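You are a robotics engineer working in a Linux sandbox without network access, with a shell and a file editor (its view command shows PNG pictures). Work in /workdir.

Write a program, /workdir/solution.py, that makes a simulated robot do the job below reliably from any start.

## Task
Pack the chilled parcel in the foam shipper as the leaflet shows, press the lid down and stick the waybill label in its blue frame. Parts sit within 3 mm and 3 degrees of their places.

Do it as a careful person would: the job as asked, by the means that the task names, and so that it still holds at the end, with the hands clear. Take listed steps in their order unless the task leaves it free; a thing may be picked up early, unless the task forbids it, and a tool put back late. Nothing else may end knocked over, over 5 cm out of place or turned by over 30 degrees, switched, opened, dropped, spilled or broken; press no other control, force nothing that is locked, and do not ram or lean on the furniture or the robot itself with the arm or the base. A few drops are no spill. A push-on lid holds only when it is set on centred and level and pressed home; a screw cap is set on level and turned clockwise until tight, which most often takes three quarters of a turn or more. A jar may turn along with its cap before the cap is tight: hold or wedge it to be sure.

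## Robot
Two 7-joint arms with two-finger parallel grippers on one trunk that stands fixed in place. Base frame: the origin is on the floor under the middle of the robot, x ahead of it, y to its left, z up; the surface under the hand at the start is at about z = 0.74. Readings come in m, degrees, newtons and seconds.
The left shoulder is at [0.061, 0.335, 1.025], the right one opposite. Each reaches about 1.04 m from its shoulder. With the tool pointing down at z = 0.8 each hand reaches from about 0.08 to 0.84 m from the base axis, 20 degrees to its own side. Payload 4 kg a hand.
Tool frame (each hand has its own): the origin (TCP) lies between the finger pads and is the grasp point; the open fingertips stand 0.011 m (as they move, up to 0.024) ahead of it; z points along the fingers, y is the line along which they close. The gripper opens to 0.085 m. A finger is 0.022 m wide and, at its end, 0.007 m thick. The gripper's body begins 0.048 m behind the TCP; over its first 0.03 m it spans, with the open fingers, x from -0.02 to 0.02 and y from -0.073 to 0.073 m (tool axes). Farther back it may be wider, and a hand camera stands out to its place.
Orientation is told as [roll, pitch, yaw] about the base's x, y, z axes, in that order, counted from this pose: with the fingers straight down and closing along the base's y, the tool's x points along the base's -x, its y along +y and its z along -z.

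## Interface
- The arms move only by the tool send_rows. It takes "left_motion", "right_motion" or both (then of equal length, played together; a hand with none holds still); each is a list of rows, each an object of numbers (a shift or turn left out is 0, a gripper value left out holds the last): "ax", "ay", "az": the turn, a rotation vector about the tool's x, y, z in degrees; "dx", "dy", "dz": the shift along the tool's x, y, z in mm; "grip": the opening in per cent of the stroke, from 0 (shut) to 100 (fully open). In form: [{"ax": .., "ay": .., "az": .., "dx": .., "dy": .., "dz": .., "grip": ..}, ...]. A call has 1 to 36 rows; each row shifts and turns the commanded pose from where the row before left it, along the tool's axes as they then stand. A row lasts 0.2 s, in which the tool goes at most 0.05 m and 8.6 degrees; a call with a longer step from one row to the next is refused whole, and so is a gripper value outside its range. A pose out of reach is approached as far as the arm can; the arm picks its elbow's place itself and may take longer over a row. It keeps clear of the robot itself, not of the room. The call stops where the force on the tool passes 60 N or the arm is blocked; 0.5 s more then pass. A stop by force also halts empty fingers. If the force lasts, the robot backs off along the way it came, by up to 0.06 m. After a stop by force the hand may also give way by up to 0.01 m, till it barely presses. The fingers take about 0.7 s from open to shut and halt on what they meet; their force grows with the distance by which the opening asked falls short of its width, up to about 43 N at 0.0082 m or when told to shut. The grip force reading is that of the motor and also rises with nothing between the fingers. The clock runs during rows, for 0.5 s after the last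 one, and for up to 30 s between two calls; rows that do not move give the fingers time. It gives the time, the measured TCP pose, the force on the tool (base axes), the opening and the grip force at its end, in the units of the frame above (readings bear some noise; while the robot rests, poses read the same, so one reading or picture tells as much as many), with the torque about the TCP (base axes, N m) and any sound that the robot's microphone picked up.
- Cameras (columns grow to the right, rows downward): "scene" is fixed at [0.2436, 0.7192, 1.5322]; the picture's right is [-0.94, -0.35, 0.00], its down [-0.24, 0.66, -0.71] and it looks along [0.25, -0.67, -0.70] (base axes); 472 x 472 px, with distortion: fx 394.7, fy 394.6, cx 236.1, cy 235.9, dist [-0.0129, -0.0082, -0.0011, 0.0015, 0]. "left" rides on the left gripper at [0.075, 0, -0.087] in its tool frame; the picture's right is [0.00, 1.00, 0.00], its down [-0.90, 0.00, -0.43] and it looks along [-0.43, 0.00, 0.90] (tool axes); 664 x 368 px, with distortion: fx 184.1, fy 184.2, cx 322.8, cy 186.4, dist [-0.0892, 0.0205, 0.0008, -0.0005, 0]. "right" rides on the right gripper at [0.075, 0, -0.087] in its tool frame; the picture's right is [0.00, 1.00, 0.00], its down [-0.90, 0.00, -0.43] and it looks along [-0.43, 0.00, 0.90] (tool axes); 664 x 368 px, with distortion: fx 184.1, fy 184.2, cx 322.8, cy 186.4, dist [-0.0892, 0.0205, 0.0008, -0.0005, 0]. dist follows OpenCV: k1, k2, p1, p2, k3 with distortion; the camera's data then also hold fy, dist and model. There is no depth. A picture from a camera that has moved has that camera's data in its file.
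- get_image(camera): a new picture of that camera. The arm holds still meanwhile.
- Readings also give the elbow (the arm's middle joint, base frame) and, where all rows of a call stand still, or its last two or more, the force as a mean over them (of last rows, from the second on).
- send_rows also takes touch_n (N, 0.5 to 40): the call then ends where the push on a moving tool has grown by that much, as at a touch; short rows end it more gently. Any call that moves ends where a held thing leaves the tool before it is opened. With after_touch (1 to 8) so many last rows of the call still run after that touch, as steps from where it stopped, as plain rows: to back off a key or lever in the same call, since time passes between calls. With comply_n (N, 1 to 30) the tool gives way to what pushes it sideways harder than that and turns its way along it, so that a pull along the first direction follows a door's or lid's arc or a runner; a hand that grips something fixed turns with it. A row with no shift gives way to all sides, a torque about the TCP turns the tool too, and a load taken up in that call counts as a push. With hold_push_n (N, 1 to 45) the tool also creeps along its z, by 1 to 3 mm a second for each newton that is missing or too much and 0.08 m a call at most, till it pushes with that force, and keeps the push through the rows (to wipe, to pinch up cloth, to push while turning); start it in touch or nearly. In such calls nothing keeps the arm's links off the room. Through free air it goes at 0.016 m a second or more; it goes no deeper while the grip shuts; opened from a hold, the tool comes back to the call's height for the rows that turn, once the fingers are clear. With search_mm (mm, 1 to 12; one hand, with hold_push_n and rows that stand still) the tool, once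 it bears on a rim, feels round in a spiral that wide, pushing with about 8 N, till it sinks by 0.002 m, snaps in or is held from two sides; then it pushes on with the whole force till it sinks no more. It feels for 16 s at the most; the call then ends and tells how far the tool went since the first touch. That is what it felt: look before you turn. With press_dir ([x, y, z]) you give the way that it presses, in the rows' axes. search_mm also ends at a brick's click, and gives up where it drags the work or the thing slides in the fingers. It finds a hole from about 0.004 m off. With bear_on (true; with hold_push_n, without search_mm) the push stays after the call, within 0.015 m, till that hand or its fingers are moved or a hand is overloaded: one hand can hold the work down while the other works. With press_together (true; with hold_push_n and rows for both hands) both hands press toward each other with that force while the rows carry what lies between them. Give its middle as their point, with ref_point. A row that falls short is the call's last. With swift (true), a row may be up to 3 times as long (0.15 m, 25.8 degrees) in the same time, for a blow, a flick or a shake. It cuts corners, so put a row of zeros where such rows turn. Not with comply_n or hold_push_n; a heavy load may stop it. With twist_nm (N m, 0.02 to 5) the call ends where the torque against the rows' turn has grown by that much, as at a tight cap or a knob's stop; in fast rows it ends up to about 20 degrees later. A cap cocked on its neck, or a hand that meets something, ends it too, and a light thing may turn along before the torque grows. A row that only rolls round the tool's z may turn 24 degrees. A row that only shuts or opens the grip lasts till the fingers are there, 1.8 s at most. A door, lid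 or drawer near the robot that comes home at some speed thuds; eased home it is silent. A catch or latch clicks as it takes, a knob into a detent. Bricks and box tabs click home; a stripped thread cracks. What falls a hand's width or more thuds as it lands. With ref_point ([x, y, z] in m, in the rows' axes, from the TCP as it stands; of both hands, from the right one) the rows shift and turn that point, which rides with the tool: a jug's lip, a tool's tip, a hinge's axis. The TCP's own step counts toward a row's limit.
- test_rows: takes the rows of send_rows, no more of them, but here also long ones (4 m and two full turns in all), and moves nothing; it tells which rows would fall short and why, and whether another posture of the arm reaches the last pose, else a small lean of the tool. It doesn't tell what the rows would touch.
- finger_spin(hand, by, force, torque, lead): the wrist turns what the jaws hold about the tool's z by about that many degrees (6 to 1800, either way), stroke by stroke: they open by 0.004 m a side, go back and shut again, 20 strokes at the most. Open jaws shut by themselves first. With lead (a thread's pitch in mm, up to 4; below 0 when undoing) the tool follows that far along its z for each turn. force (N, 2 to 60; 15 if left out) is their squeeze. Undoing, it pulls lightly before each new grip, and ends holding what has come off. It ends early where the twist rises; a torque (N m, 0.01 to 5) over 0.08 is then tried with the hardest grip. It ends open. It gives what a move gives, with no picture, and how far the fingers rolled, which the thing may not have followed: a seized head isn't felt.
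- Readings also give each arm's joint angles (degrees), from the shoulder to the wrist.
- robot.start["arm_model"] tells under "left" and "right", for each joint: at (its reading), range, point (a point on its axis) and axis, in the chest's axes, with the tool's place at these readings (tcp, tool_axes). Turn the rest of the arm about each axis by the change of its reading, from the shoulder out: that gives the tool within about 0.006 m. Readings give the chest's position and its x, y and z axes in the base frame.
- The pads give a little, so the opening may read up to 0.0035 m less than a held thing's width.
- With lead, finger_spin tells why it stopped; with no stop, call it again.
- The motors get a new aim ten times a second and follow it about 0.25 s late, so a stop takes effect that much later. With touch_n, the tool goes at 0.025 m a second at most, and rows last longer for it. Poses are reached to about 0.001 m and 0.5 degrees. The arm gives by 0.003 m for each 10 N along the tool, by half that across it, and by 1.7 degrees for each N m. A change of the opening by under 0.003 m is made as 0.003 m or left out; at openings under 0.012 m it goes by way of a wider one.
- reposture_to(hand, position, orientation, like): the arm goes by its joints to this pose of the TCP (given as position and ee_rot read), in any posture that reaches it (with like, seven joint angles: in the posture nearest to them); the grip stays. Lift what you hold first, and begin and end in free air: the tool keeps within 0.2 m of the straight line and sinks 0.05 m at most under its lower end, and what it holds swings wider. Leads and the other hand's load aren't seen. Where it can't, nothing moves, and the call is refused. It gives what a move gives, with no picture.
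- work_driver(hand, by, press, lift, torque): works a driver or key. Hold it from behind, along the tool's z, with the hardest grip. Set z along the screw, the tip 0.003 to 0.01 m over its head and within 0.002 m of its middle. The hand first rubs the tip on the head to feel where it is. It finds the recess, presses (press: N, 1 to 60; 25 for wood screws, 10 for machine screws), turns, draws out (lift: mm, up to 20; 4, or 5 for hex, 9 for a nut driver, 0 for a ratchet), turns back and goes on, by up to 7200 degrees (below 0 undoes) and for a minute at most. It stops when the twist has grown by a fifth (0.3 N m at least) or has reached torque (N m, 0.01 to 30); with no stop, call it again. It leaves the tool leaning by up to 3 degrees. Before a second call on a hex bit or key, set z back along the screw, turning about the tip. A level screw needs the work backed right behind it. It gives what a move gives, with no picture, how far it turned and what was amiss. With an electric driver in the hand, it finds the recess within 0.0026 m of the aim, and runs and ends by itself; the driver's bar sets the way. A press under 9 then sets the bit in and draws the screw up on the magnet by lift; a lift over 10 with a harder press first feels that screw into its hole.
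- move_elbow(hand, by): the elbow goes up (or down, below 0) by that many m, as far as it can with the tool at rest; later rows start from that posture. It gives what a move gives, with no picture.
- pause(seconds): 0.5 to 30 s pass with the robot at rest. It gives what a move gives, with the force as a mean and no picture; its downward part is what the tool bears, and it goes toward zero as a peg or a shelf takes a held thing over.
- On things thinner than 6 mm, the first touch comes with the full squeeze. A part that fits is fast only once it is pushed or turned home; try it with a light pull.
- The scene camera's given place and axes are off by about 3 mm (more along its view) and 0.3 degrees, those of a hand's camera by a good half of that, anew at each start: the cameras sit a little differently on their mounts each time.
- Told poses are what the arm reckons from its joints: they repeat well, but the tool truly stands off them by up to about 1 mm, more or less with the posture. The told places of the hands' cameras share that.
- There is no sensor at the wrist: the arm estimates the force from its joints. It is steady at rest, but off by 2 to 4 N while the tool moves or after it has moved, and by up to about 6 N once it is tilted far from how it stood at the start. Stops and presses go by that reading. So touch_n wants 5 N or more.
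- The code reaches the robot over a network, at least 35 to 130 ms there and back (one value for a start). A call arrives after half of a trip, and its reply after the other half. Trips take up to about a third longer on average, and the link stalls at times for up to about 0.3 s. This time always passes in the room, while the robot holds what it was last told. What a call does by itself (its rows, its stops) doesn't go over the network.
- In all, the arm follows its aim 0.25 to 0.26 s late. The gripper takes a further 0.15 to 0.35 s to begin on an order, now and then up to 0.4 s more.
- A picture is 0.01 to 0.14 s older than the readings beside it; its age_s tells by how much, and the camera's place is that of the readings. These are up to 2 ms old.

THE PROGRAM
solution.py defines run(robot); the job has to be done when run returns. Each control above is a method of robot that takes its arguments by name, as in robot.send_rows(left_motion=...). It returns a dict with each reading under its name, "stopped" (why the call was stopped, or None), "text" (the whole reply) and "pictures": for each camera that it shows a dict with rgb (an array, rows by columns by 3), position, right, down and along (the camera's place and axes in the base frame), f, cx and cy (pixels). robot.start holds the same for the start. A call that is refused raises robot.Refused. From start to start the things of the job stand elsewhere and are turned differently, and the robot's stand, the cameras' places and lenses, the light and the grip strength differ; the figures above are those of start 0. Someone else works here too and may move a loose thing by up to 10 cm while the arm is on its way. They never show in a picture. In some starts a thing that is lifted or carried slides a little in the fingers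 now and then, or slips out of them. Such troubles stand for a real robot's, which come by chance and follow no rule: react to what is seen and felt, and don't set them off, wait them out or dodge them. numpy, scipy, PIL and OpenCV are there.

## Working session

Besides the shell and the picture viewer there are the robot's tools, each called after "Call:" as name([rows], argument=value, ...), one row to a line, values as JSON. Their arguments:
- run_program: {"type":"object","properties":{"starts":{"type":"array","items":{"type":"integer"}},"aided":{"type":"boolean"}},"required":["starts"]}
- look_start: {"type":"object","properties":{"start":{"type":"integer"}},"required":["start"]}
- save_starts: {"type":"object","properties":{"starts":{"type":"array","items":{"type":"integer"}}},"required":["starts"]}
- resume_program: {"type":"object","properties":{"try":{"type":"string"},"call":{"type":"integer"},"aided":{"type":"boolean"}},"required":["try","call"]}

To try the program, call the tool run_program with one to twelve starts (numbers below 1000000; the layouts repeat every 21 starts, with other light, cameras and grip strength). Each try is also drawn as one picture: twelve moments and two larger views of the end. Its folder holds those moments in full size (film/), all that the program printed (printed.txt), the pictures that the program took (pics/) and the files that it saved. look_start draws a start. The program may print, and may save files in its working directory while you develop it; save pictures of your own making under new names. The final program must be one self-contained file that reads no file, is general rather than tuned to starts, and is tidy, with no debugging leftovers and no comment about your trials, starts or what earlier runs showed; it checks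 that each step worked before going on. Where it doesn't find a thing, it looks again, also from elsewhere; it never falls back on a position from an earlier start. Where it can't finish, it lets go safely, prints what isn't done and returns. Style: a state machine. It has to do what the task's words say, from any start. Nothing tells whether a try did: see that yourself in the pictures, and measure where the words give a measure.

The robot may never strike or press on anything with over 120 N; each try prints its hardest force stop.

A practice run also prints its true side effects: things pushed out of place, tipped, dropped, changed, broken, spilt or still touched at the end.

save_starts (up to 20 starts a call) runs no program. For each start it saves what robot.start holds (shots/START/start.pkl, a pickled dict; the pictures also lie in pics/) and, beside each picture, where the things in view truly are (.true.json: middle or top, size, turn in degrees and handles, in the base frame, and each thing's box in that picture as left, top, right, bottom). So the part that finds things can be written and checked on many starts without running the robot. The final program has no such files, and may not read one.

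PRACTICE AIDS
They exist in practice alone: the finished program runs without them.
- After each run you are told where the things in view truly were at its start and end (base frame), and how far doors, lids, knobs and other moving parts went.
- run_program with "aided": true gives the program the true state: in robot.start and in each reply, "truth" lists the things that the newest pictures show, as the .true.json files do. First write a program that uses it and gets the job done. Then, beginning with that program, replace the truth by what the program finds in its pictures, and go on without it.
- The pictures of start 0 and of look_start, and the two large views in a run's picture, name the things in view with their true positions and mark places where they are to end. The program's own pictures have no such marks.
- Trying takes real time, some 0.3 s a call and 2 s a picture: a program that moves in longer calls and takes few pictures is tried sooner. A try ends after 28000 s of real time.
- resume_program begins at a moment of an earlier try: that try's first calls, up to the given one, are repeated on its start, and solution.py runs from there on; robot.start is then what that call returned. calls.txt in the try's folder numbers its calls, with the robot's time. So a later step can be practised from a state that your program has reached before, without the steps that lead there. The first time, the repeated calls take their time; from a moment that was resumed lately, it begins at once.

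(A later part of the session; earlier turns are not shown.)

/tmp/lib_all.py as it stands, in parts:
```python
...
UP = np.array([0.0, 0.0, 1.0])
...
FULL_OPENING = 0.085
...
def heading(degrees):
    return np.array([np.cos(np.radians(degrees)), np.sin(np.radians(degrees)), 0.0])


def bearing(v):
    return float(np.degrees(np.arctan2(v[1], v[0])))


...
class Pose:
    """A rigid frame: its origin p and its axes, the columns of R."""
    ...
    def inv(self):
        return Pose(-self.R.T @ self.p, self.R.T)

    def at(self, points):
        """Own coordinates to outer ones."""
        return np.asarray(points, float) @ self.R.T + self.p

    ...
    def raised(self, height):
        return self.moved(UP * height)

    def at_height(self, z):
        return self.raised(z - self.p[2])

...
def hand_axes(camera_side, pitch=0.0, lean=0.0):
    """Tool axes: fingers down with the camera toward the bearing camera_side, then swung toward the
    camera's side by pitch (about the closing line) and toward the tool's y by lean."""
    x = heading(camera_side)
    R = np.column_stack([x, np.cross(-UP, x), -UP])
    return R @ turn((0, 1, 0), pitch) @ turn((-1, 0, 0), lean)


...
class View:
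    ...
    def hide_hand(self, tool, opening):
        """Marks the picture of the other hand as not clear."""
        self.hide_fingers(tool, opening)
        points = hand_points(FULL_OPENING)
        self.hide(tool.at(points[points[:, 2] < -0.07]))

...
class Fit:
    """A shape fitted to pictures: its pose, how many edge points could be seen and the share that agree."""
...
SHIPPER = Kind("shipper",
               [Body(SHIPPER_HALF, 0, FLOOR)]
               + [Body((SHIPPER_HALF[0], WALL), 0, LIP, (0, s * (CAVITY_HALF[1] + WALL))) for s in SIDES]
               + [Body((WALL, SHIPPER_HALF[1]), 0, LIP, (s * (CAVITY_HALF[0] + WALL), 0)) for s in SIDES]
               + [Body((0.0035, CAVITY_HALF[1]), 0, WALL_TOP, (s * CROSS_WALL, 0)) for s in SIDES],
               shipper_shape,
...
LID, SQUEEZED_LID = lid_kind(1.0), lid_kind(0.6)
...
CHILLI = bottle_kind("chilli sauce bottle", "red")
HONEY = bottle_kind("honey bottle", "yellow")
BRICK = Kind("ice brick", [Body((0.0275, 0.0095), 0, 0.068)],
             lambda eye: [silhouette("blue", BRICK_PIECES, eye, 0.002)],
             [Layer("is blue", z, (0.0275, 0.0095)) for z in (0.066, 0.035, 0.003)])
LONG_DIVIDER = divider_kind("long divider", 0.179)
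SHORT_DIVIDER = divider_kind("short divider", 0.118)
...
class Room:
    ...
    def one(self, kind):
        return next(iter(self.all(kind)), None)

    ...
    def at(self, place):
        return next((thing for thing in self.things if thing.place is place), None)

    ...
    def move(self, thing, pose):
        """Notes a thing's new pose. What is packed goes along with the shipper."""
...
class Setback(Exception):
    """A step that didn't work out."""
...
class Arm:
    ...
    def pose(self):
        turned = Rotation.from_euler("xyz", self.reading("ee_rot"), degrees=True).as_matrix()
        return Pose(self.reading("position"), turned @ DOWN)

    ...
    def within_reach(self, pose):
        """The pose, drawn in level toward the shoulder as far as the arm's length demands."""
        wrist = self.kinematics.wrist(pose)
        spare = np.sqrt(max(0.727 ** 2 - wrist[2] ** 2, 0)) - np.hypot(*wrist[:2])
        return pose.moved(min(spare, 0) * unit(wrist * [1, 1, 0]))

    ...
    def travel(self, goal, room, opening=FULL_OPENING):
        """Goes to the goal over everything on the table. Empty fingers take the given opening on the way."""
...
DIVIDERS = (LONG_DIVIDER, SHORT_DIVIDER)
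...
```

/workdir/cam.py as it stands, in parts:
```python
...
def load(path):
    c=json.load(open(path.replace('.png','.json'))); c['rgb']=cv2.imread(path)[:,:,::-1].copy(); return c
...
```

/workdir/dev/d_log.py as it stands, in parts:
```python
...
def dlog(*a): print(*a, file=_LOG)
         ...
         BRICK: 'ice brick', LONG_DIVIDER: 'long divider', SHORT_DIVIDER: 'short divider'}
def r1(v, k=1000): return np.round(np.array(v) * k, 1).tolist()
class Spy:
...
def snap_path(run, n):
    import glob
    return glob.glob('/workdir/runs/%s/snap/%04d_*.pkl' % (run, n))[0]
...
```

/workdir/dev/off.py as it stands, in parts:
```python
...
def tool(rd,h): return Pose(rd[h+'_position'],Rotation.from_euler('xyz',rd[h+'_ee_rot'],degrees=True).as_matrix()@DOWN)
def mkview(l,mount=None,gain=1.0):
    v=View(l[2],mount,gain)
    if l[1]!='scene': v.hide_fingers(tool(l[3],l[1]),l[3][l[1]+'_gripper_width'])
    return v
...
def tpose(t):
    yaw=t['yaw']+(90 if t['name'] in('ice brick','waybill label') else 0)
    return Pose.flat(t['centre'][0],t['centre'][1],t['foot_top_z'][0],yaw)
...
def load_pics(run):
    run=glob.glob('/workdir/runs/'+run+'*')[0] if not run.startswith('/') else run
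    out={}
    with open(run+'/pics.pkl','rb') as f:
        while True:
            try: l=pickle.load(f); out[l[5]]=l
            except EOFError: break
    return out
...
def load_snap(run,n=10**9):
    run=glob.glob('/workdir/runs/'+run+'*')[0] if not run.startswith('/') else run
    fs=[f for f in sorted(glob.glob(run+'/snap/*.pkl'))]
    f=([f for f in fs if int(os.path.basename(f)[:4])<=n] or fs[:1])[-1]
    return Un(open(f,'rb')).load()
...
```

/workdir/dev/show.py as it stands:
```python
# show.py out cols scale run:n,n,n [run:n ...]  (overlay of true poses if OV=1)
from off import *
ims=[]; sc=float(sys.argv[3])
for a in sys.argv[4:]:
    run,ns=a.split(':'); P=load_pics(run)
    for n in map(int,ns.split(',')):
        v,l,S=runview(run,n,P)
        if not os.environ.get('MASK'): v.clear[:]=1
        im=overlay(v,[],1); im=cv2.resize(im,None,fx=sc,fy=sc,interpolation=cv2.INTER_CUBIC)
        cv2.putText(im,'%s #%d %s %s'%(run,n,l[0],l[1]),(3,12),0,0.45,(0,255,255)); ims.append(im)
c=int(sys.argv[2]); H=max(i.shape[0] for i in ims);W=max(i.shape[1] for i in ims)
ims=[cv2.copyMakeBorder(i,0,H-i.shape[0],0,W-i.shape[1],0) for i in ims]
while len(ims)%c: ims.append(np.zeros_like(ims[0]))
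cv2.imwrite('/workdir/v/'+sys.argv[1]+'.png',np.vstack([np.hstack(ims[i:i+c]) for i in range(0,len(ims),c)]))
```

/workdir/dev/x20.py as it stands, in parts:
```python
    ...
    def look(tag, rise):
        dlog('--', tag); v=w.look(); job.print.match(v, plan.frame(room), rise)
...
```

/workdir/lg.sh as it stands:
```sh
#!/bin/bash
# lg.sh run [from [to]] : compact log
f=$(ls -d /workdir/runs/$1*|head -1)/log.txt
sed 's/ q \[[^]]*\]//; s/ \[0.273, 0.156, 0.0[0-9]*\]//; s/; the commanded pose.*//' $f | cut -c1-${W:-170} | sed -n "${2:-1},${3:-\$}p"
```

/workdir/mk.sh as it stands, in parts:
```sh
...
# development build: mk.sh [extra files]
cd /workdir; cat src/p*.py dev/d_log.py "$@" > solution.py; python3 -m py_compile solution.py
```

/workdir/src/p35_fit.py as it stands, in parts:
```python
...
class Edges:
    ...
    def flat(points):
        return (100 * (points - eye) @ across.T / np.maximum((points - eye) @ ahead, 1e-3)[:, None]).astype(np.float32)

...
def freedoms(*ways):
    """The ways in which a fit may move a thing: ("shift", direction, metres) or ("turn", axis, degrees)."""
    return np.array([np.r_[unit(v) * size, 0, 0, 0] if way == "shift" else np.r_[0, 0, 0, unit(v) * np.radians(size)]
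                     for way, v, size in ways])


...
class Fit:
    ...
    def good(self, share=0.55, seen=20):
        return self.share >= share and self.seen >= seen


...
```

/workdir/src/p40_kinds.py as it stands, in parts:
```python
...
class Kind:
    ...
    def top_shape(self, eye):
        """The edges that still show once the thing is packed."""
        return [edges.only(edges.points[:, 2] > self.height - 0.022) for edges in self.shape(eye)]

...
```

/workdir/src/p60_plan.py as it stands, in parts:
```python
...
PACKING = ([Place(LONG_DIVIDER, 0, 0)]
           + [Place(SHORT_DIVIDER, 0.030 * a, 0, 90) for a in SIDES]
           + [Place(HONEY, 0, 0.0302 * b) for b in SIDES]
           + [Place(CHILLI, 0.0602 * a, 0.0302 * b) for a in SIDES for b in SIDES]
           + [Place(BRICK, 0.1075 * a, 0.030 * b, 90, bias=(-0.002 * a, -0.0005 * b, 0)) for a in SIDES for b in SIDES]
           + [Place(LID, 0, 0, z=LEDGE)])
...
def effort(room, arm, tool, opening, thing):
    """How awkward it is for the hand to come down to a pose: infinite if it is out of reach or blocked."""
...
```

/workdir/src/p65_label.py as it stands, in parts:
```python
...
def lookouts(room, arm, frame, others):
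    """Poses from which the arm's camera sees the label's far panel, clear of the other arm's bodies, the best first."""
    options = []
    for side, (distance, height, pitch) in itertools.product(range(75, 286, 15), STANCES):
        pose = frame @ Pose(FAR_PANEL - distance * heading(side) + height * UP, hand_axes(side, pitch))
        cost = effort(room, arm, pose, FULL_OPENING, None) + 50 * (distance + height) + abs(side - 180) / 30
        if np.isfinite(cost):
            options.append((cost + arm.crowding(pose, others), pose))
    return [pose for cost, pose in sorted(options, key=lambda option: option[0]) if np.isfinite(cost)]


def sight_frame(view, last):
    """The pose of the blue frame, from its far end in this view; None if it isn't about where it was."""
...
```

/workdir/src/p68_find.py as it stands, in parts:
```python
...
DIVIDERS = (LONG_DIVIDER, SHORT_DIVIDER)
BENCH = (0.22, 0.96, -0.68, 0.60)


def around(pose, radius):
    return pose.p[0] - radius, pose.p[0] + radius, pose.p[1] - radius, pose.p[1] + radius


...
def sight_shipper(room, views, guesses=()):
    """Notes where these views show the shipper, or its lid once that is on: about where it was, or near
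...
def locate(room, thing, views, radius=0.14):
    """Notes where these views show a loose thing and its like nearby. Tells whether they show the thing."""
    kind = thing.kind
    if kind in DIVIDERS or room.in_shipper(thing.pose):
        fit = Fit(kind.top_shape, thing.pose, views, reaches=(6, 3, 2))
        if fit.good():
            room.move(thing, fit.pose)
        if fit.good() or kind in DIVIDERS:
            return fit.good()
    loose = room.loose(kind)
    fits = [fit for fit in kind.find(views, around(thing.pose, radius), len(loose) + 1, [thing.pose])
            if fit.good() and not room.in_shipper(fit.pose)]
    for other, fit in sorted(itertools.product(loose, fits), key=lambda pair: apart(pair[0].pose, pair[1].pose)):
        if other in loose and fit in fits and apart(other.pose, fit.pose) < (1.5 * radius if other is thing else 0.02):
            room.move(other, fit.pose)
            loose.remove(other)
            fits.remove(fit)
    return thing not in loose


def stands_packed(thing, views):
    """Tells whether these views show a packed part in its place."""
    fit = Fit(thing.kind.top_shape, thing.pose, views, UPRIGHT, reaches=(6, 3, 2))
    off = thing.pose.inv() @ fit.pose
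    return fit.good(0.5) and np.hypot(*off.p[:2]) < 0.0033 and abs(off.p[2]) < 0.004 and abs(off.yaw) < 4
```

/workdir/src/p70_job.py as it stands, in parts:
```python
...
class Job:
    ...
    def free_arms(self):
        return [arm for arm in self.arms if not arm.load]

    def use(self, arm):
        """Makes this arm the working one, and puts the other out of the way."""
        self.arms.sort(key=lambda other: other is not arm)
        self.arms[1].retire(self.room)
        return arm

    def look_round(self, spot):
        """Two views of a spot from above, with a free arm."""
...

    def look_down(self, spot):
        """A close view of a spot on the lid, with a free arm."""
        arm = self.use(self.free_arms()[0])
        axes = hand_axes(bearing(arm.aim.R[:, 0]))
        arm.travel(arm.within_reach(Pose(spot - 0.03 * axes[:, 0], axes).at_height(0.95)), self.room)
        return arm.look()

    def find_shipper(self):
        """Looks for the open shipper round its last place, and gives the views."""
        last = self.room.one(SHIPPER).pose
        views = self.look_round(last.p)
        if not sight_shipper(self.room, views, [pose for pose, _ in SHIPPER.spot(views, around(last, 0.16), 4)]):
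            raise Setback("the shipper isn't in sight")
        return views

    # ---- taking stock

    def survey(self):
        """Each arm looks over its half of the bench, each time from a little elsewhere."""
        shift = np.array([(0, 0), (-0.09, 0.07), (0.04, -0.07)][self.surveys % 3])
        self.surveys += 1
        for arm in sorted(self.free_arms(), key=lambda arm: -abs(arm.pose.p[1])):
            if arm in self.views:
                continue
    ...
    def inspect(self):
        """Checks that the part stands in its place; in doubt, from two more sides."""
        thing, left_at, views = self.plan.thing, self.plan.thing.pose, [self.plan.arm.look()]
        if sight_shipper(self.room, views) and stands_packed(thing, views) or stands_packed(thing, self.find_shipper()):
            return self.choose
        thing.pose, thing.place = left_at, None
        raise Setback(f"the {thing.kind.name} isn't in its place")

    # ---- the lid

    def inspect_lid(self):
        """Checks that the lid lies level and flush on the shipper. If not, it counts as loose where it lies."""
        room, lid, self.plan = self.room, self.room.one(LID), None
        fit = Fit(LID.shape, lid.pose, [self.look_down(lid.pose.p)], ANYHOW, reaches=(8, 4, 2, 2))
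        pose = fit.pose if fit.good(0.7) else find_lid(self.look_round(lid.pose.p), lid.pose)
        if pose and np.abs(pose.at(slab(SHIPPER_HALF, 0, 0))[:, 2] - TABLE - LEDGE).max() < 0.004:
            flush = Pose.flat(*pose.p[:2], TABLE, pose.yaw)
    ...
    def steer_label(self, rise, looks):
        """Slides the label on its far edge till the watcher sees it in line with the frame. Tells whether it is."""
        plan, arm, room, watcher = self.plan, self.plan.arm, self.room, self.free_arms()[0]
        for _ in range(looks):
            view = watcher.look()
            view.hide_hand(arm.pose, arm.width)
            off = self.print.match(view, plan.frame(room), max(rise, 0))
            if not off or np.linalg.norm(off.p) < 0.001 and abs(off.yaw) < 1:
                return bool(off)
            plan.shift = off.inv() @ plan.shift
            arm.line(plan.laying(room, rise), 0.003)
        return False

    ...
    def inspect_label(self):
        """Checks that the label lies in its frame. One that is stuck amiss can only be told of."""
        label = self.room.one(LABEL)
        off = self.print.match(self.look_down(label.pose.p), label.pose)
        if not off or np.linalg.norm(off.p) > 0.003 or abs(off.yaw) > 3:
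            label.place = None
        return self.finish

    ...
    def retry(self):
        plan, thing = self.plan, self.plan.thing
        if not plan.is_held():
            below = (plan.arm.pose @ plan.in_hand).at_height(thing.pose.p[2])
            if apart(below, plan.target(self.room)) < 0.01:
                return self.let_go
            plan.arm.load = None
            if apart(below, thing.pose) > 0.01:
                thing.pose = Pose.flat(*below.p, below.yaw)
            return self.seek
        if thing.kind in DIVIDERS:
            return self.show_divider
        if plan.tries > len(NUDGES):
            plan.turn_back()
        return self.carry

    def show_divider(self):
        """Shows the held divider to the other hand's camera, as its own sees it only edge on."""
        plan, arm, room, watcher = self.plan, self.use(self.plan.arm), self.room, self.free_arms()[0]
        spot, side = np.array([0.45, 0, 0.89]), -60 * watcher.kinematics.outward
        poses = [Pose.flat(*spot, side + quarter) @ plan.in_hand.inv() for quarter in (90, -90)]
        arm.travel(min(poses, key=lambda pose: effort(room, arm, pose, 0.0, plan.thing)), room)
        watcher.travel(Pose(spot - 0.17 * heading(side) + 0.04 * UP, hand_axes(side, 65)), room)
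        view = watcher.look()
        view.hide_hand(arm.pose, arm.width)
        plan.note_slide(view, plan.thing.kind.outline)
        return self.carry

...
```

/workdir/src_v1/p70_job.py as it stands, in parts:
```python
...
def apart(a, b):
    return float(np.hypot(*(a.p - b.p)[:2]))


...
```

```bash
cd /workdir/dev && cat > t24.py <<'E'
from off import *
import collections
NM={'long divider':LONG_DIVIDER,'short divider':SHORT_DIVIDER,'chilli sauce bottle':CHILLI,'honey bottle':HONEY,'ice brick':BRICK}
data=[]
for d in sorted(glob.glob('/workdir/runs/0[2-4]*')):
    if not os.path.exists(d+'/pics.pkl') or not glob.glob(d+'/snap/*'): continue
    P=load_pics(d); ns=[n for n,l in P.items() if l[0]=='inspect']
    if not ns: continue
    try: S=load_snap(d)
    except Exception as e: print(d,e); continue
    for n in ns:
        l=P[n]; a=[a for a in S['arms'] if a.hand==l[1]][0]
        T=l[4] or []; sh=[t for t in T if t['name']=='foam shipper']
        if not sh: continue
        v=mkview(l,a.mount,a.gain); F=Fit(SHIPPER.shape,tpose(sh[0]),[v],reaches=(4,2,2)).pose
        items=[]
        for i,p in enumerate(PACKING[:-1]):
            c=(tpose(sh[0])@p.pose).at([0,0,p.kind.height/2])
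            t=[t for t in T if NM.get(t['name']) is p.kind and np.linalg.norm(np.array(t['centre'])-c)<0.012]
            items.append((i,np.array(t[0]['centre'])-c if t else None))
        data.append((os.path.basename(d),n,l[:4],a.mount,a.gain,F,items,tool(l[3],l[1])))
    print(os.path.basename(d),len(ns),end='; ')
pickle.dump([(r,n,l,(m.p,m.R),g,(F.p,F.R),it,(t.p,t.R)) for r,n,l,m,g,F,it,t in data],open('/tmp/insp.pkl','wb'))
print(len(data))
E
python3 t24.py; grep -n "def inspect" -A22 ../src_v1/p70_job.py | head -40
```

```text
025_start21 14; 025_start22 13; 025_start27 13; 025_start30 14; 025_start32 13; 025_start33 13; 025_start35 13; 025_start37 13; 025_start39 8; 025_start40 13; 041_start21 9; 041_start22 6; 041_start24 6; 041_start29 6; 041_start30 6; 041_start31 6; 041_start32 6; 041_start33 4; 041_start35 9; 041_start37 9; 041_start39 6; 041_start40 9; 209
309:    def inspect(self):
310-        plan, view = self.plan, self.plan.arm.look()
311-        self.sight_shipper(view)
312-        fit = Fit(plan.thing.kind.shape, plan.thing.pose, [view], IN_SHIPPER, reaches=(6, 3, 2))
313-        return self.choose
314-
315:    def inspect_lid(self):
316-        arm, lid = self.arms[0], self.room.one(LID)
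317-        axes = hand_axes(bearing(arm.aim.R[:, 0]))
318-        arm.go(arm.within_reach(Pose(lid.pose.p - 0.03 * axes[:, 0], axes).at_height(0.95)), opening=FULL_OPENING)
319-        view = arm.look()
320-        fit = Fit(LID.shape, lid.pose, [view], ANYHOW, reaches=(8, 4, 2, 2))
321-        proud = fit.pose.at(slab(SHIPPER_HALF, 0, 0))[:, 2].max() - lid.pose.p[2]
322-        if fit.good(0.7) and proud < 0.005 and apart(fit.pose, lid.pose) < (0.012 if self.lid_pressed else 0.005):
323-            self.sight_shipper(view)
324-            return self.choose
325-        lid.place, lid.pose, self.lid_pressed = None, Pose.flat(*fit.pose.p, fit.pose.yaw), False
326-        raise Setback("the lid isn't seated")
327-
328-    def press(self, spots, forces):
329-        """Presses straight down on each spot of the lid with the shut fingertips."""
330-        room, options = self.room, []
331-        for arm, side in itertools.product(self.arms, range(0, 360, 30)):
332-            pads = [Pose(spot + UP * tip_ahead(0), hand_axes(room.one(LID).pose.yaw + side)) for spot in spots]
333-            cost = sum(effort(room, arm, pad.raised(0.02), 0.0, None) for pad in pads) / len(pads)
334-            options.append((cost + self.arms.index(arm) + arm.aim.angle_to(pads[0]) / 90 + (side % 90 > 0), arm, pads))
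335-        _, arm, pads = min(options, key=lambda option: option[0])
336-        self.use(arm)
337-        arm.travel(pads[0].raised(0.03), room, opening=0)
```

```bash
cd /workdir/dev && cat > t25.py <<'E'
from off import *
import collections
D=pickle.load(open('/tmp/insp.pkl','rb'))
R=collections.defaultdict(list)
for r,n,l,m,g,F,it,t in D:
    v=mkview(l,Pose(*m),g); F=Pose(*F)
    here=[i for i,e in it if e is not None]
    if not here: continue
    i=here[-1]; e=dict(it)[i]
    def test(i,dz=0,tag=''):
        p=PACKING[i]; pose=(F@p.pose).raised(dz)
        for nm,shape in (('full',p.kind.shape),('top',p.kind.top_shape)):
            if nm=='top' and p.kind in DIVIDERS: continue
            f=Fit(shape,pose,[v],reaches=(6,3,2)); o=pose.inv()@f.pose
            err=np.linalg.norm((f.pose.p-pose.p-e)[:2]) if tag=='pos' else 0
            R[p.kind.name[:5],nm,tag].append((f.share,f.seen,1000*np.hypot(*o.p[:2]),abs(o.yaw),1000*err))
    test(i,0,'pos'); test(i,-0.01,'proud')
    if i+1<13: test(i+1,0,'empty')
for k in sorted(R):
    a=np.array(R[k]); q=lambda j:'/'.join('%.2g'%x if x<100 else '%d'%x for x in np.percentile(a[:,j],[0,10,50,90,100]))
    print(*k,len(a),'share',q(0),'n',q(1),'off',q(2),'yaw %.1f'%a[:,3].max(),'err %.1f'%a[:,4].max() if k[2]=='pos' else '')
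E
python3 t25.py
```

```text
chill full empty 58 share 0/0/0.037/0.19/0.28 n 37/49/59/64/64 off 0/0/4.8/9.4/12 yaw 1.5 
chill full pos 39 share 0/0.49/0.71/0.82/0.97 n 0/48/60/67/69 off 0/0.24/0.7/2.1/2.6 yaw 4.0 err 2.7
chill full proud 39 share 0/0.28/0.38/0.55/0.67 n 3/52/60/67/69 off 0/1/5.4/13/15 yaw 3.7 
chill top empty 58 share 0/0/0/0.02/0.24 n 0/0/12/17/17 off 0/0/0/0.12/7.7 yaw 0.0 
chill top pos 39 share 0/0/1/1/1 n 0/0/14/20/21 off 0/0/0.68/1.1/2.3 yaw 0.7 err 2.6
chill top proud 39 share 0/0/0.67/0.87/1 n 0/0/14/21/25 off 0/0/5.7/10/13 yaw 1.0 
honey full empty 51 share 0/0.052/0.14/0.24/0.26 n 50/56/59/61/70 off 0/4/6.2/8.9/14 yaw 1.9 
honey full pos 65 share 0.72/0.85/0.9/0.95/1 n 55/56/59/61/70 off 0.23/0.33/0.88/1.8/2.5 yaw 6.1 err 1.7
honey full proud 65 share 0.21/0.41/0.55/0.95/1 n 53/56/58/61/70 off 0.4/1/3.2/5/9.9 yaw 7.0 
honey top empty 51 share 0/0/0.13/0.43/0.62 n 0/7/12/15/22 off 0/0/3.5/5/6.9 yaw 0.0 
honey top pos 65 share 0/0/1/1/1 n 0/0/11/15/21 off 0/0/0.67/1.3/1.8 yaw 0.1 err 2.1
honey top proud 65 share 0/0/0.67/1/1 n 0/0/11/15/21 off 0/0/4.6/6.6/10 yaw 0.1 
ice b full empty 40 share 0/0/0.0075/0.2/0.54 n 0/75/136/138/138 off 0/0/2.5/6.6/31 yaw 4.6 
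ice b full pos 38 share 0/0.33/0.57/1/1 n 0/72/136/138/138 off 0/0.56/1.4/2.3/3.4 yaw 0.9 err 1.8
ice b full proud 38 share 0/0.2/0.49/0.74/0.88 n 0/72/136/138/138 off 0/0.91/6.7/17/33 yaw 7.0 
ice b top empty 40 share 0/0/0/0.0046/0.28 n 0/0/56/65/83 off 0/0/0/0.11/7.9 yaw 3.7 
ice b top pos 38 share 0/0.75/0.93/1/1 n 0/58/72/83/85 off 0/0.56/1.3/2.2/3 yaw 0.9 err 1.8
ice b top proud 38 share 0/0.28/0.69/0.88/0.89 n 0/58/72/83/83 off 0/0.71/4.9/16/19 yaw 6.0 
long  full pos 22 share 0.97/0.98/1/1/1 n 94/94/94/94/94 off 0.12/0.15/0.41/0.8/1.1 yaw 0.2 err 1.1
long  full proud 22 share 0.91/0.95/0.97/0.99/1 n 94/94/94/94/94 off 0.81/0.99/1.5/1.9/2.7 yaw 0.1 
short full empty 26 share 0/0.016/0.047/0.062/0.062 n 64/64/64/64/64 off 0/2.1/3.2/6/6.1 yaw 0.3 
short full pos 45 share 0.5/0.94/1/1/1 n 64/64/64/64/64 off 0.2/0.25/0.8/1.3/1.9 yaw 0.9 err 1.4
short full proud 45 share 0.48/0.86/0.95/0.95/0.97 n 64/64/64/64/64 off 0.19/0.78/2.5/4.4/4.8 yaw 0.9 
```

```bash
cd /workdir && python3 - <<'E'
p='src/p40_kinds.py'; s=open(p).read()
s=s.replace("edges.points[:, 2] > self.height - 0.022)","edges.points[:, 2] > 0.033)")
open(p,'w').write(s)
E
cd dev && sed -i "s/for nm,shape in (('full',p.kind.shape),('top',p.kind.top_shape))/for nm,shape in (('t',p.kind.top_shape),)/; s/^            R\[p.kind.name/            if tag=='pos' and f.share<0.55: print(r,n,i,p.kind.name,f.seen,round(f.share,2),'hand over',F.local(t[0])[:2].round(2))\n            R[p.kind.name/" t25.py && python3 t25.py | grep -v proud
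```

```text
025_start21 183 8 chilli sauce bottle 51 0.47 hand over [-0.06  0.03]
025_start21 273 12 ice brick 0 0.0 hand over [-0.42  0.09]
025_start27 188 8 chilli sauce bottle 53 0.49 hand over [-0.06  0.03]
025_start30 266 11 ice brick 0 0.0 hand over [0.29 0.34]
025_start32 179 8 chilli sauce bottle 48 0.44 hand over [-0.06  0.03]
025_start35 175 8 chilli sauce bottle 57 0.49 hand over [-0.06  0.03]
025_start35 196 8 chilli sauce bottle 0 0.0 hand over [-0.06 -0.03]
025_start37 179 8 chilli sauce bottle 50 0.54 hand over [-0.06  0.03]
025_start39 180 8 chilli sauce bottle 48 0.52 hand over [-0.06  0.03]
025_start40 179 8 chilli sauce bottle 43 0.51 hand over [-0.06  0.03]
041_start33 79 2 short divider 64 0.5 hand over [ 0.01 -0.12]
041_start33 82 2 short divider 64 0.55 hand over [-0.12 -0.01]
chill t empty 58 share 0/0/0.037/0.19/0.28 n 37/49/59/64/64 off 0/0/4.8/9.4/12 yaw 1.5 
chill t pos 39 share 0/0.49/0.71/0.82/0.97 n 0/48/60/67/69 off 0/0.24/0.7/2.1/2.6 yaw 4.0 err 2.7
honey t empty 51 share 0/0.052/0.14/0.24/0.26 n 50/56/59/61/70 off 0/4/6.2/8.9/14 yaw 1.9 
honey t pos 65 share 0.72/0.85/0.9/0.95/1 n 55/56/59/61/70 off 0.23/0.33/0.88/1.8/2.5 yaw 6.1 err 1.7
ice b t empty 40 share 0/0/0/0.041/0.39 n 0/5.6/70/79/97 off 0/0/0/2.8/18 yaw 3.7 
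ice b t pos 38 share 0/0.64/0.83/1/1 n 0/72/72/97/99 off 0/0.56/1.3/2.2/2.9 yaw 0.9 err 1.8
long  t pos 22 share 0.97/0.98/1/1/1 n 94/94/94/94/94 off 0.12/0.15/0.41/0.8/1.1 yaw 0.2 err 1.1
short t empty 26 share 0/0.016/0.047/0.062/0.062 n 64/64/64/64/64 off 0/2.1/3.2/6/6.1 yaw 0.3 
short t pos 45 share 0.5/0.94/1/1/1 n 64/64/64/64/64 off 0.2/0.25/0.8/1.3/1.9 yaw 0.9 err 1.4
```

```bash
cd /workdir && ./lg.sh 041_start22 | grep -B14 -A12 -m1 "!! setback" | cut -c1-200; ./lg.sh 041_start33 | grep -A6 -m1 "== show_div"; grep -A5 -m1 "== show_div" runs/041_start33/log.txt | cut -c1-400
```

```text
     fit[stands_packed] share 1.00 n64 shift [-0.1, 0.4, -0.0] turn 0.0
== choose #92 t133.9 
== approach #92 t133.9 honey bottle right pitch 0 lean 0 depth 19 cost 2
  #94 t137.6 send_ l n14 [0.4201, 0.4497, 1.0214] F [1.7, -1.0, 1.9] w 0.0853 0.2 
  #96 t140.7 send_ r n12 [0.6578, -0.1162, 0.861] F [0.2, -4.2, 2.0] w 0.0552 0.0 
  #97 pic right | true-believed base [-0.1, 0.2, 0.0] yaw 0.0 tilt 0 | shipper [0.2, -0.3] -0.1
== take #97 t140.7 
  #98 t141.9 send_ r n2 [0.6581, -0.1162, 0.8479] F [0.0, -2.2, -0.4] w 0.0552 0.1 
  #99 t143.7 send_ r n6 [0.6577, -0.1166, 0.8241] F [0.9, -1.6, -0.4] w 0.0552 0.2 
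  #100 t144.7 send_ r n2 [0.6578, -0.1166, 0.8232] F [0.5, -2.3, 0.4] w 0.0552 0.0 
  #101 t146.4 send_ r n1 [0.6579, -0.1167, 0.8233] F [0.0, -1.4, 0.0] w 0.0357 32.4 
  #102 t147.8 send_ r n4 [0.6585, -0.117, 0.8426] F [0.3, -2.0, 0.1] w 0.0357 32.6 
== carry #102 t147.8 
  #104 t149.5 send_ r n12 [0.6338, -0.1095, 0.9384] F [0.2, -2.7, 1.6] w 0.0208 2.2 heard: thud stopped in row 5 (right hand): the held thing left the tool
!! setback the right arm was stopped on its way
== recover #104 t149.5 
  #105 t150.5 send_ r n2 [0.6336, -0.1095, 0.9383] F [-0.3, -2.0, 0.9] w 0.0 25.9 
  #106 t151.6 send_ l n2 [0.42, 0.4497, 1.0214] F [1.4, -0.6, 1.6] w 0.0853 0.1 
== retry #106 t151.6 
== seek #106 t151.6 
  #108 t153.7 send_ r n7 [0.5843, -0.2196, 1.0007] F [0.9, -1.1, 1.4] w 0.0849 0.0 
     truth honey bottle [0.673, -0.12, 0.779] yaw -4.0 tilt 0 [0.74, 0.818] [0.052, 0.052, 0.078]
     truth honey bottle [0.44, -0.34, 0.779] yaw -113.0 tilt 0 [0.74, 0.818] [0.052, 0.052, 0.078]
  #109 pic right | true-believed base [39.6, -10.5, 0.0] yaw 0.0 tilt 0 | shipper [0.2, -0.3] -0.1
  #111 t157.1 send_ r n13 [0.5237, -0.0613, 1.0005] F [2.0, -2.8, 1.4] w 0.0849 0.0 
     truth honey bottle [0.673, -0.12, 0.779] yaw -4.0 tilt 0 [0.74, 0.818] [0.052, 0.052, 0.078]
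     truth honey bottle [0.44, -0.34, 0.779] yaw -113.0 tilt 0 [0.74, 0.818] [0.052, 0.052, 0.078]
== show_divider #109 t153.9 
  #111 t157.0 send_ l n11 [0.4218, 0.0165, 0.9299] F [1.7, 0.2, -0.1] w 0.0028 24.0 
  #112 test right hand would fall short: row 11, 12, 13, 14, 15, 16 (row 11: joint 4 at its end (1 is at the shoulder); short by 0.009 m and 2.0 degrees; no clear posture
  #113 t158.4 send_ r n3 [0.4203, -0.4505, 1.069] F [-0.6, -1.0, -0.1] w 0.0848 0.0 
!! setback the right arm can't reach there
== recover #113 t158.4 
  #114 t159.4 send_ l n2 [0.4218, 0.0165, 0.9299] F [1.2, -0.3, 1.2] w 0.0028 24.0 
== show_divider #109 t153.9 
  #111 t157.0 send_ l n11 [0.4218, 0.0165, 0.9299] F [1.7, 0.2, -0.1] w 0.0028 24.0 q [43, 22, 0, 103, 4, 43, -15] 
  #112 test right hand would fall short: row 11, 12, 13, 14, 15, 16 (row 11: joint 4 at its end (1 is at the shoulder); short by 0.009 m and 2.0 degrees; no clear posture reaches the last pose from here; it does with the tool turned by [3.0, 
  #113 t158.4 send_ r n3 [0.4203, -0.4505, 1.069] F [-0.6, -1.0, -0.1] w 0.0848 0.0 q [-51, 14, -41, 90, 9, 80, 9] 
!! setback the right arm can't reach there
== recover #113 t158.4 
```

```bash
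cd /workdir && python3 - <<'E'
p='src/p68_find.py'; s=open(p).read()
old=s[s.index('def stands_packed('):]
new='''def stands_packed(thing, view):
    """Tells whether this view shows a packed part in its place."""
    fit = Fit(thing.kind.top_shape, thing.pose, [view], reaches=(6, 3, 2))
    return fit.good(CROWDED) and apart(fit.pose, thing.pose) < 0.004
'''
s=s.replace(old,new)
s=s.replace('''BENCH = (0.22, 0.96, -0.68, 0.60)
''','''BENCH = (0.22, 0.96, -0.68, 0.60)
CROWDED = 0.35                          # the share of its edges that a part still shows among its like
''')
s=s.replace('''        if fit.good():
            room.move(thing, fit.pose)
        if fit.good() or kind in DIVIDERS:
            return fit.good()
''','''        if fit.good(CROWDED):
            room.move(thing, fit.pose)
        if fit.good(CROWDED) or kind in DIVIDERS:
            return fit.good(CROWDED)
''')
open(p,'w').write(s)
p='src/p35_fit.py'; s=open(p).read()
import re
s=re.sub(r'UPRIGHT = freedoms.*\n','',s); open(p,'w').write(s)
p='src/p70_job.py'; s=open(p).read()
old=s[s.index('    def inspect(self):'):s.index('    # ---- the lid')]
new='''    def inspect(self):
        """Checks that the part stands in its place; in doubt, from other sides."""
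        thing, left_at, view = self.plan.thing, self.plan.thing.pose, self.plan.arm.look()
        if sight_shipper(self.room, [view]) and stands_packed(thing, view):
            return self.choose
        self.find_shipper()
        if any(stands_packed(thing, self.look_down(thing.pose.p, spin)) for spin in (0, -90)):
            return self.choose
        thing.pose, thing.place = left_at, None
        raise Setback(f"the {thing.kind.name} isn't in its place")

'''
s=s.replace(old,new)
old=s[s.index('    def look_down(self, spot):'):s.index('    def find_shipper(self):')]
new='''    def look_down(self, spot, spin=0):
        """A close view of a spot from above, with a free arm."""
        arm = self.use(self.free_arms()[0])
        axes = hand_axes(bearing(arm.aim.R[:, 0]) + spin)
        arm.travel(arm.within_reach(Pose(spot - 0.03 * axes[:, 0], axes).at_height(spot[2] + 0.15)), self.room)
        return arm.look()

'''
s=s.replace(old,new)
s=s.replace("self.look_down(label.pose.p), label.pose)","self.look_down(self.room.one(LID).pose.p), label.pose)")
old=s[s.index('    def find_shipper(self):'):s.index('    # ---- taking stock')]
new='''    def find_shipper(self):
        """Looks for the open shipper round its last place."""
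        last = self.room.one(SHIPPER).pose
        views = self.look_round(last.p)
        if not sight_shipper(self.room, views, [pose for pose, _ in SHIPPER.spot(views, around(last, 0.16), 4)]):
            raise Setback("the shipper isn't in sight")

'''
s=s.replace(old,new)
old=s[s.index("        spot, side = np.array([0.45, 0, 0.89])"):s.index("        view = watcher.look()\n        view.hide_hand(arm.pose, arm.width)\n        plan.note_slide")]
new='''        options = []
        for x, side, quarter in itertools.product((0.48, 0.55, 0.62), (60, 75, 90, 105), (90, -90)):
            spot, side = np.array([x, 0, 0.89]), -side * watcher.kinematics.outward
            shown = Pose.flat(*spot, side + quarter) @ plan.in_hand.inv()
            post = Pose(spot - 0.17 * heading(side) + 0.04 * UP, hand_axes(side, 60))
            options.append((effort(room, arm, shown, 0.0, plan.thing) + effort(room, watcher, post, FULL_OPENING, None), shown, post))
        _, shown, post = min(options, key=lambda option: option[0])
        arm.travel(shown, room)
        watcher.travel(post, room)
'''
s=s.replace(old,new)
s=s.replace("        if thing.kind in DIVIDERS:\n            return self.show_divider","        if thing.kind in DIVIDERS and plan.tries % 3 == 1:\n            return self.show_divider")
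open(p,'w').write(s)
s=open('dev/d_log.py').read()
s=s.replace("def r1(v, k=1000)","def print(*a, **k):\n    import builtins\n    if k or not str(a[0]).split(':')[0].islower(): builtins.print(*[str(x)[:150] if not k else x for x in a], **k)\ndef r1(v, k=1000)")
open('dev/d_log.py','w').write(s)
E
cat > dev/x22.py <<'E'
RESUME = (snap_path('041_start33', 109), 'show_divider')
def HOOK(job, spy):
    spy.state='x'; plan=job.plan
    plan.in_hand=Pose((0,0,-0.012))@plan.in_hand
    dlog(plan.in_hand.p)
    job.show_divider(); dlog(plan.in_hand.p); plan.arm.look()
E
./mk.sh dev/x22.py
```

```text
(no output)
```

Call:
resume_program(try="041_start33", call=109, aided=true)

```text
start 33: the program ran to its end; ended at 164 s after 6 calls; force stops 0; side effects: cold cross0 is still touched; picture: runs/042_start33/film.png
truly, at the start (base frame, m): foam shipper middle [0.504, 0.023, 0.771], turned -13.0 degrees; long divider middle [0.763, 0.03, 0.767], turned -90.0 degrees; short divider middle [0.725, 0.03, 0.767], turned -90.0 degrees; short divider middle [0.687, 0.03, 0.767], turned -90.0 degrees; chilli sauce bottle middle [0.487, -0.173, 0.779], turned 53.0 degrees; honey bottle middle [0.639, -0.15, 0.779], turned -58.0 degrees; chilli sauce bottle middle [0.615, -0.244, 0.779], turned -16.0 degrees; chilli sauce bottle middle [0.56, -0.375, 0.779], turned -68.0 degrees; honey bottle middle [0.361, -0.192, 0.779], turned -28.0 degrees; chilli sauce bottle middle [0.53, -0.288, 0.779], turned 61.0 degrees; ice brick middle [0.444, 0.28, 0.774], turned -101.0 degrees; ice brick middle [0.617, 0.421, 0.774], turned 168.0 degrees; ice brick middle [0.318, 0.375, 0.774], turned 149.0 degrees; ice brick middle [0.472, 0.212, 0.774], turned 53.0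 degrees; foam lid middle [0.791, 0.478, 0.777], turned 81.0 degrees; waybill label middle [0.785, -0.251, 0.815], turned -105.0 degrees
truly, at the end (base frame, m): foam shipper middle [0.504, 0.023, 0.771], turned -13.0 degrees; long divider middle [0.504, 0.023, 0.777], turned -13.0 degrees; short divider middle [0.622, 0.0, 0.9], turned 15.0 degrees; short divider middle [0.534, 0.016, 0.777], turned -102.0 degrees; chilli sauce bottle middle [0.487, -0.173, 0.779], turned 53.0 degrees; honey bottle middle [0.639, -0.15, 0.779], turned -58.0 degrees; chilli sauce bottle middle [0.615, -0.244, 0.779], turned -16.0 degrees; chilli sauce bottle middle [0.56, -0.375, 0.779], turned -68.0 degrees; honey bottle middle [0.361, -0.192, 0.779], turned -28.0 degrees; chilli sauce bottle middle [0.53, -0.288, 0.779], turned 61.0 degrees; ice brick middle [0.444, 0.28, 0.774], turned -101.0 degrees; ice brick middle [0.617, 0.421, 0.774], turned 168.0 degrees; ice brick middle [0.318, 0.375, 0.774], turned 149.0 degrees; ice brick middle [0.472, 0.212, 0.774], turned 53.0 degrees; foam lid middle [0.791, 0.478, 0.777], turned 81.0 degrees; waybill label middle [0.785, -0.251, 0.815], turned -105.0 degrees
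```

```bash
cd /workdir && ./lg.sh 042; cd dev; MASK=1 python3 show.py a 1 1.3 042:$(../lg.sh 042 | grep "pic" | head -1 | sed 's/ *#\([0-9]*\).*/\1/')
```

```text
[ 2.32604323e-02 -3.67394040e-18  3.35761728e-02]
== show_divider #109 t153.9 
  #111 t158.0 send_ l n16 [0.5905, -0.0082, 0.9175] F [0.0, 1.4, 1.6] w 0.0028 24.2 
  #113 t163.2 send_ r n22 [0.6639, -0.1648, 0.9306] F [1.2, 0.0, -0.1] w 0.0848 0.1 
  #114 pic right | true-believed tool [0.3, 0.1, 11.8] yaw 0.4 tilt 0 | shipper [0.0, -0.3] -0.4
     fit[note_slide] share 0.93 n89 shift [0.7, -1.7, 11.3] turn 0.0
     fit[note_slide] share 0.94 n89 shift [0.7, -1.8, 11.4] turn 0.0
     fit[note_slide] share 0.94 n89 shift [0.7, -1.8, 11.5] turn 0.0
[2.10316609e-02 1.86200826e-05 4.42446834e-02]
  #115 pic left | true-believed tool [2.5, 0.1, 1.1] yaw 0.4 tilt 0 | shipper [0.0, -0.3] -0.4
== end t163.2
```

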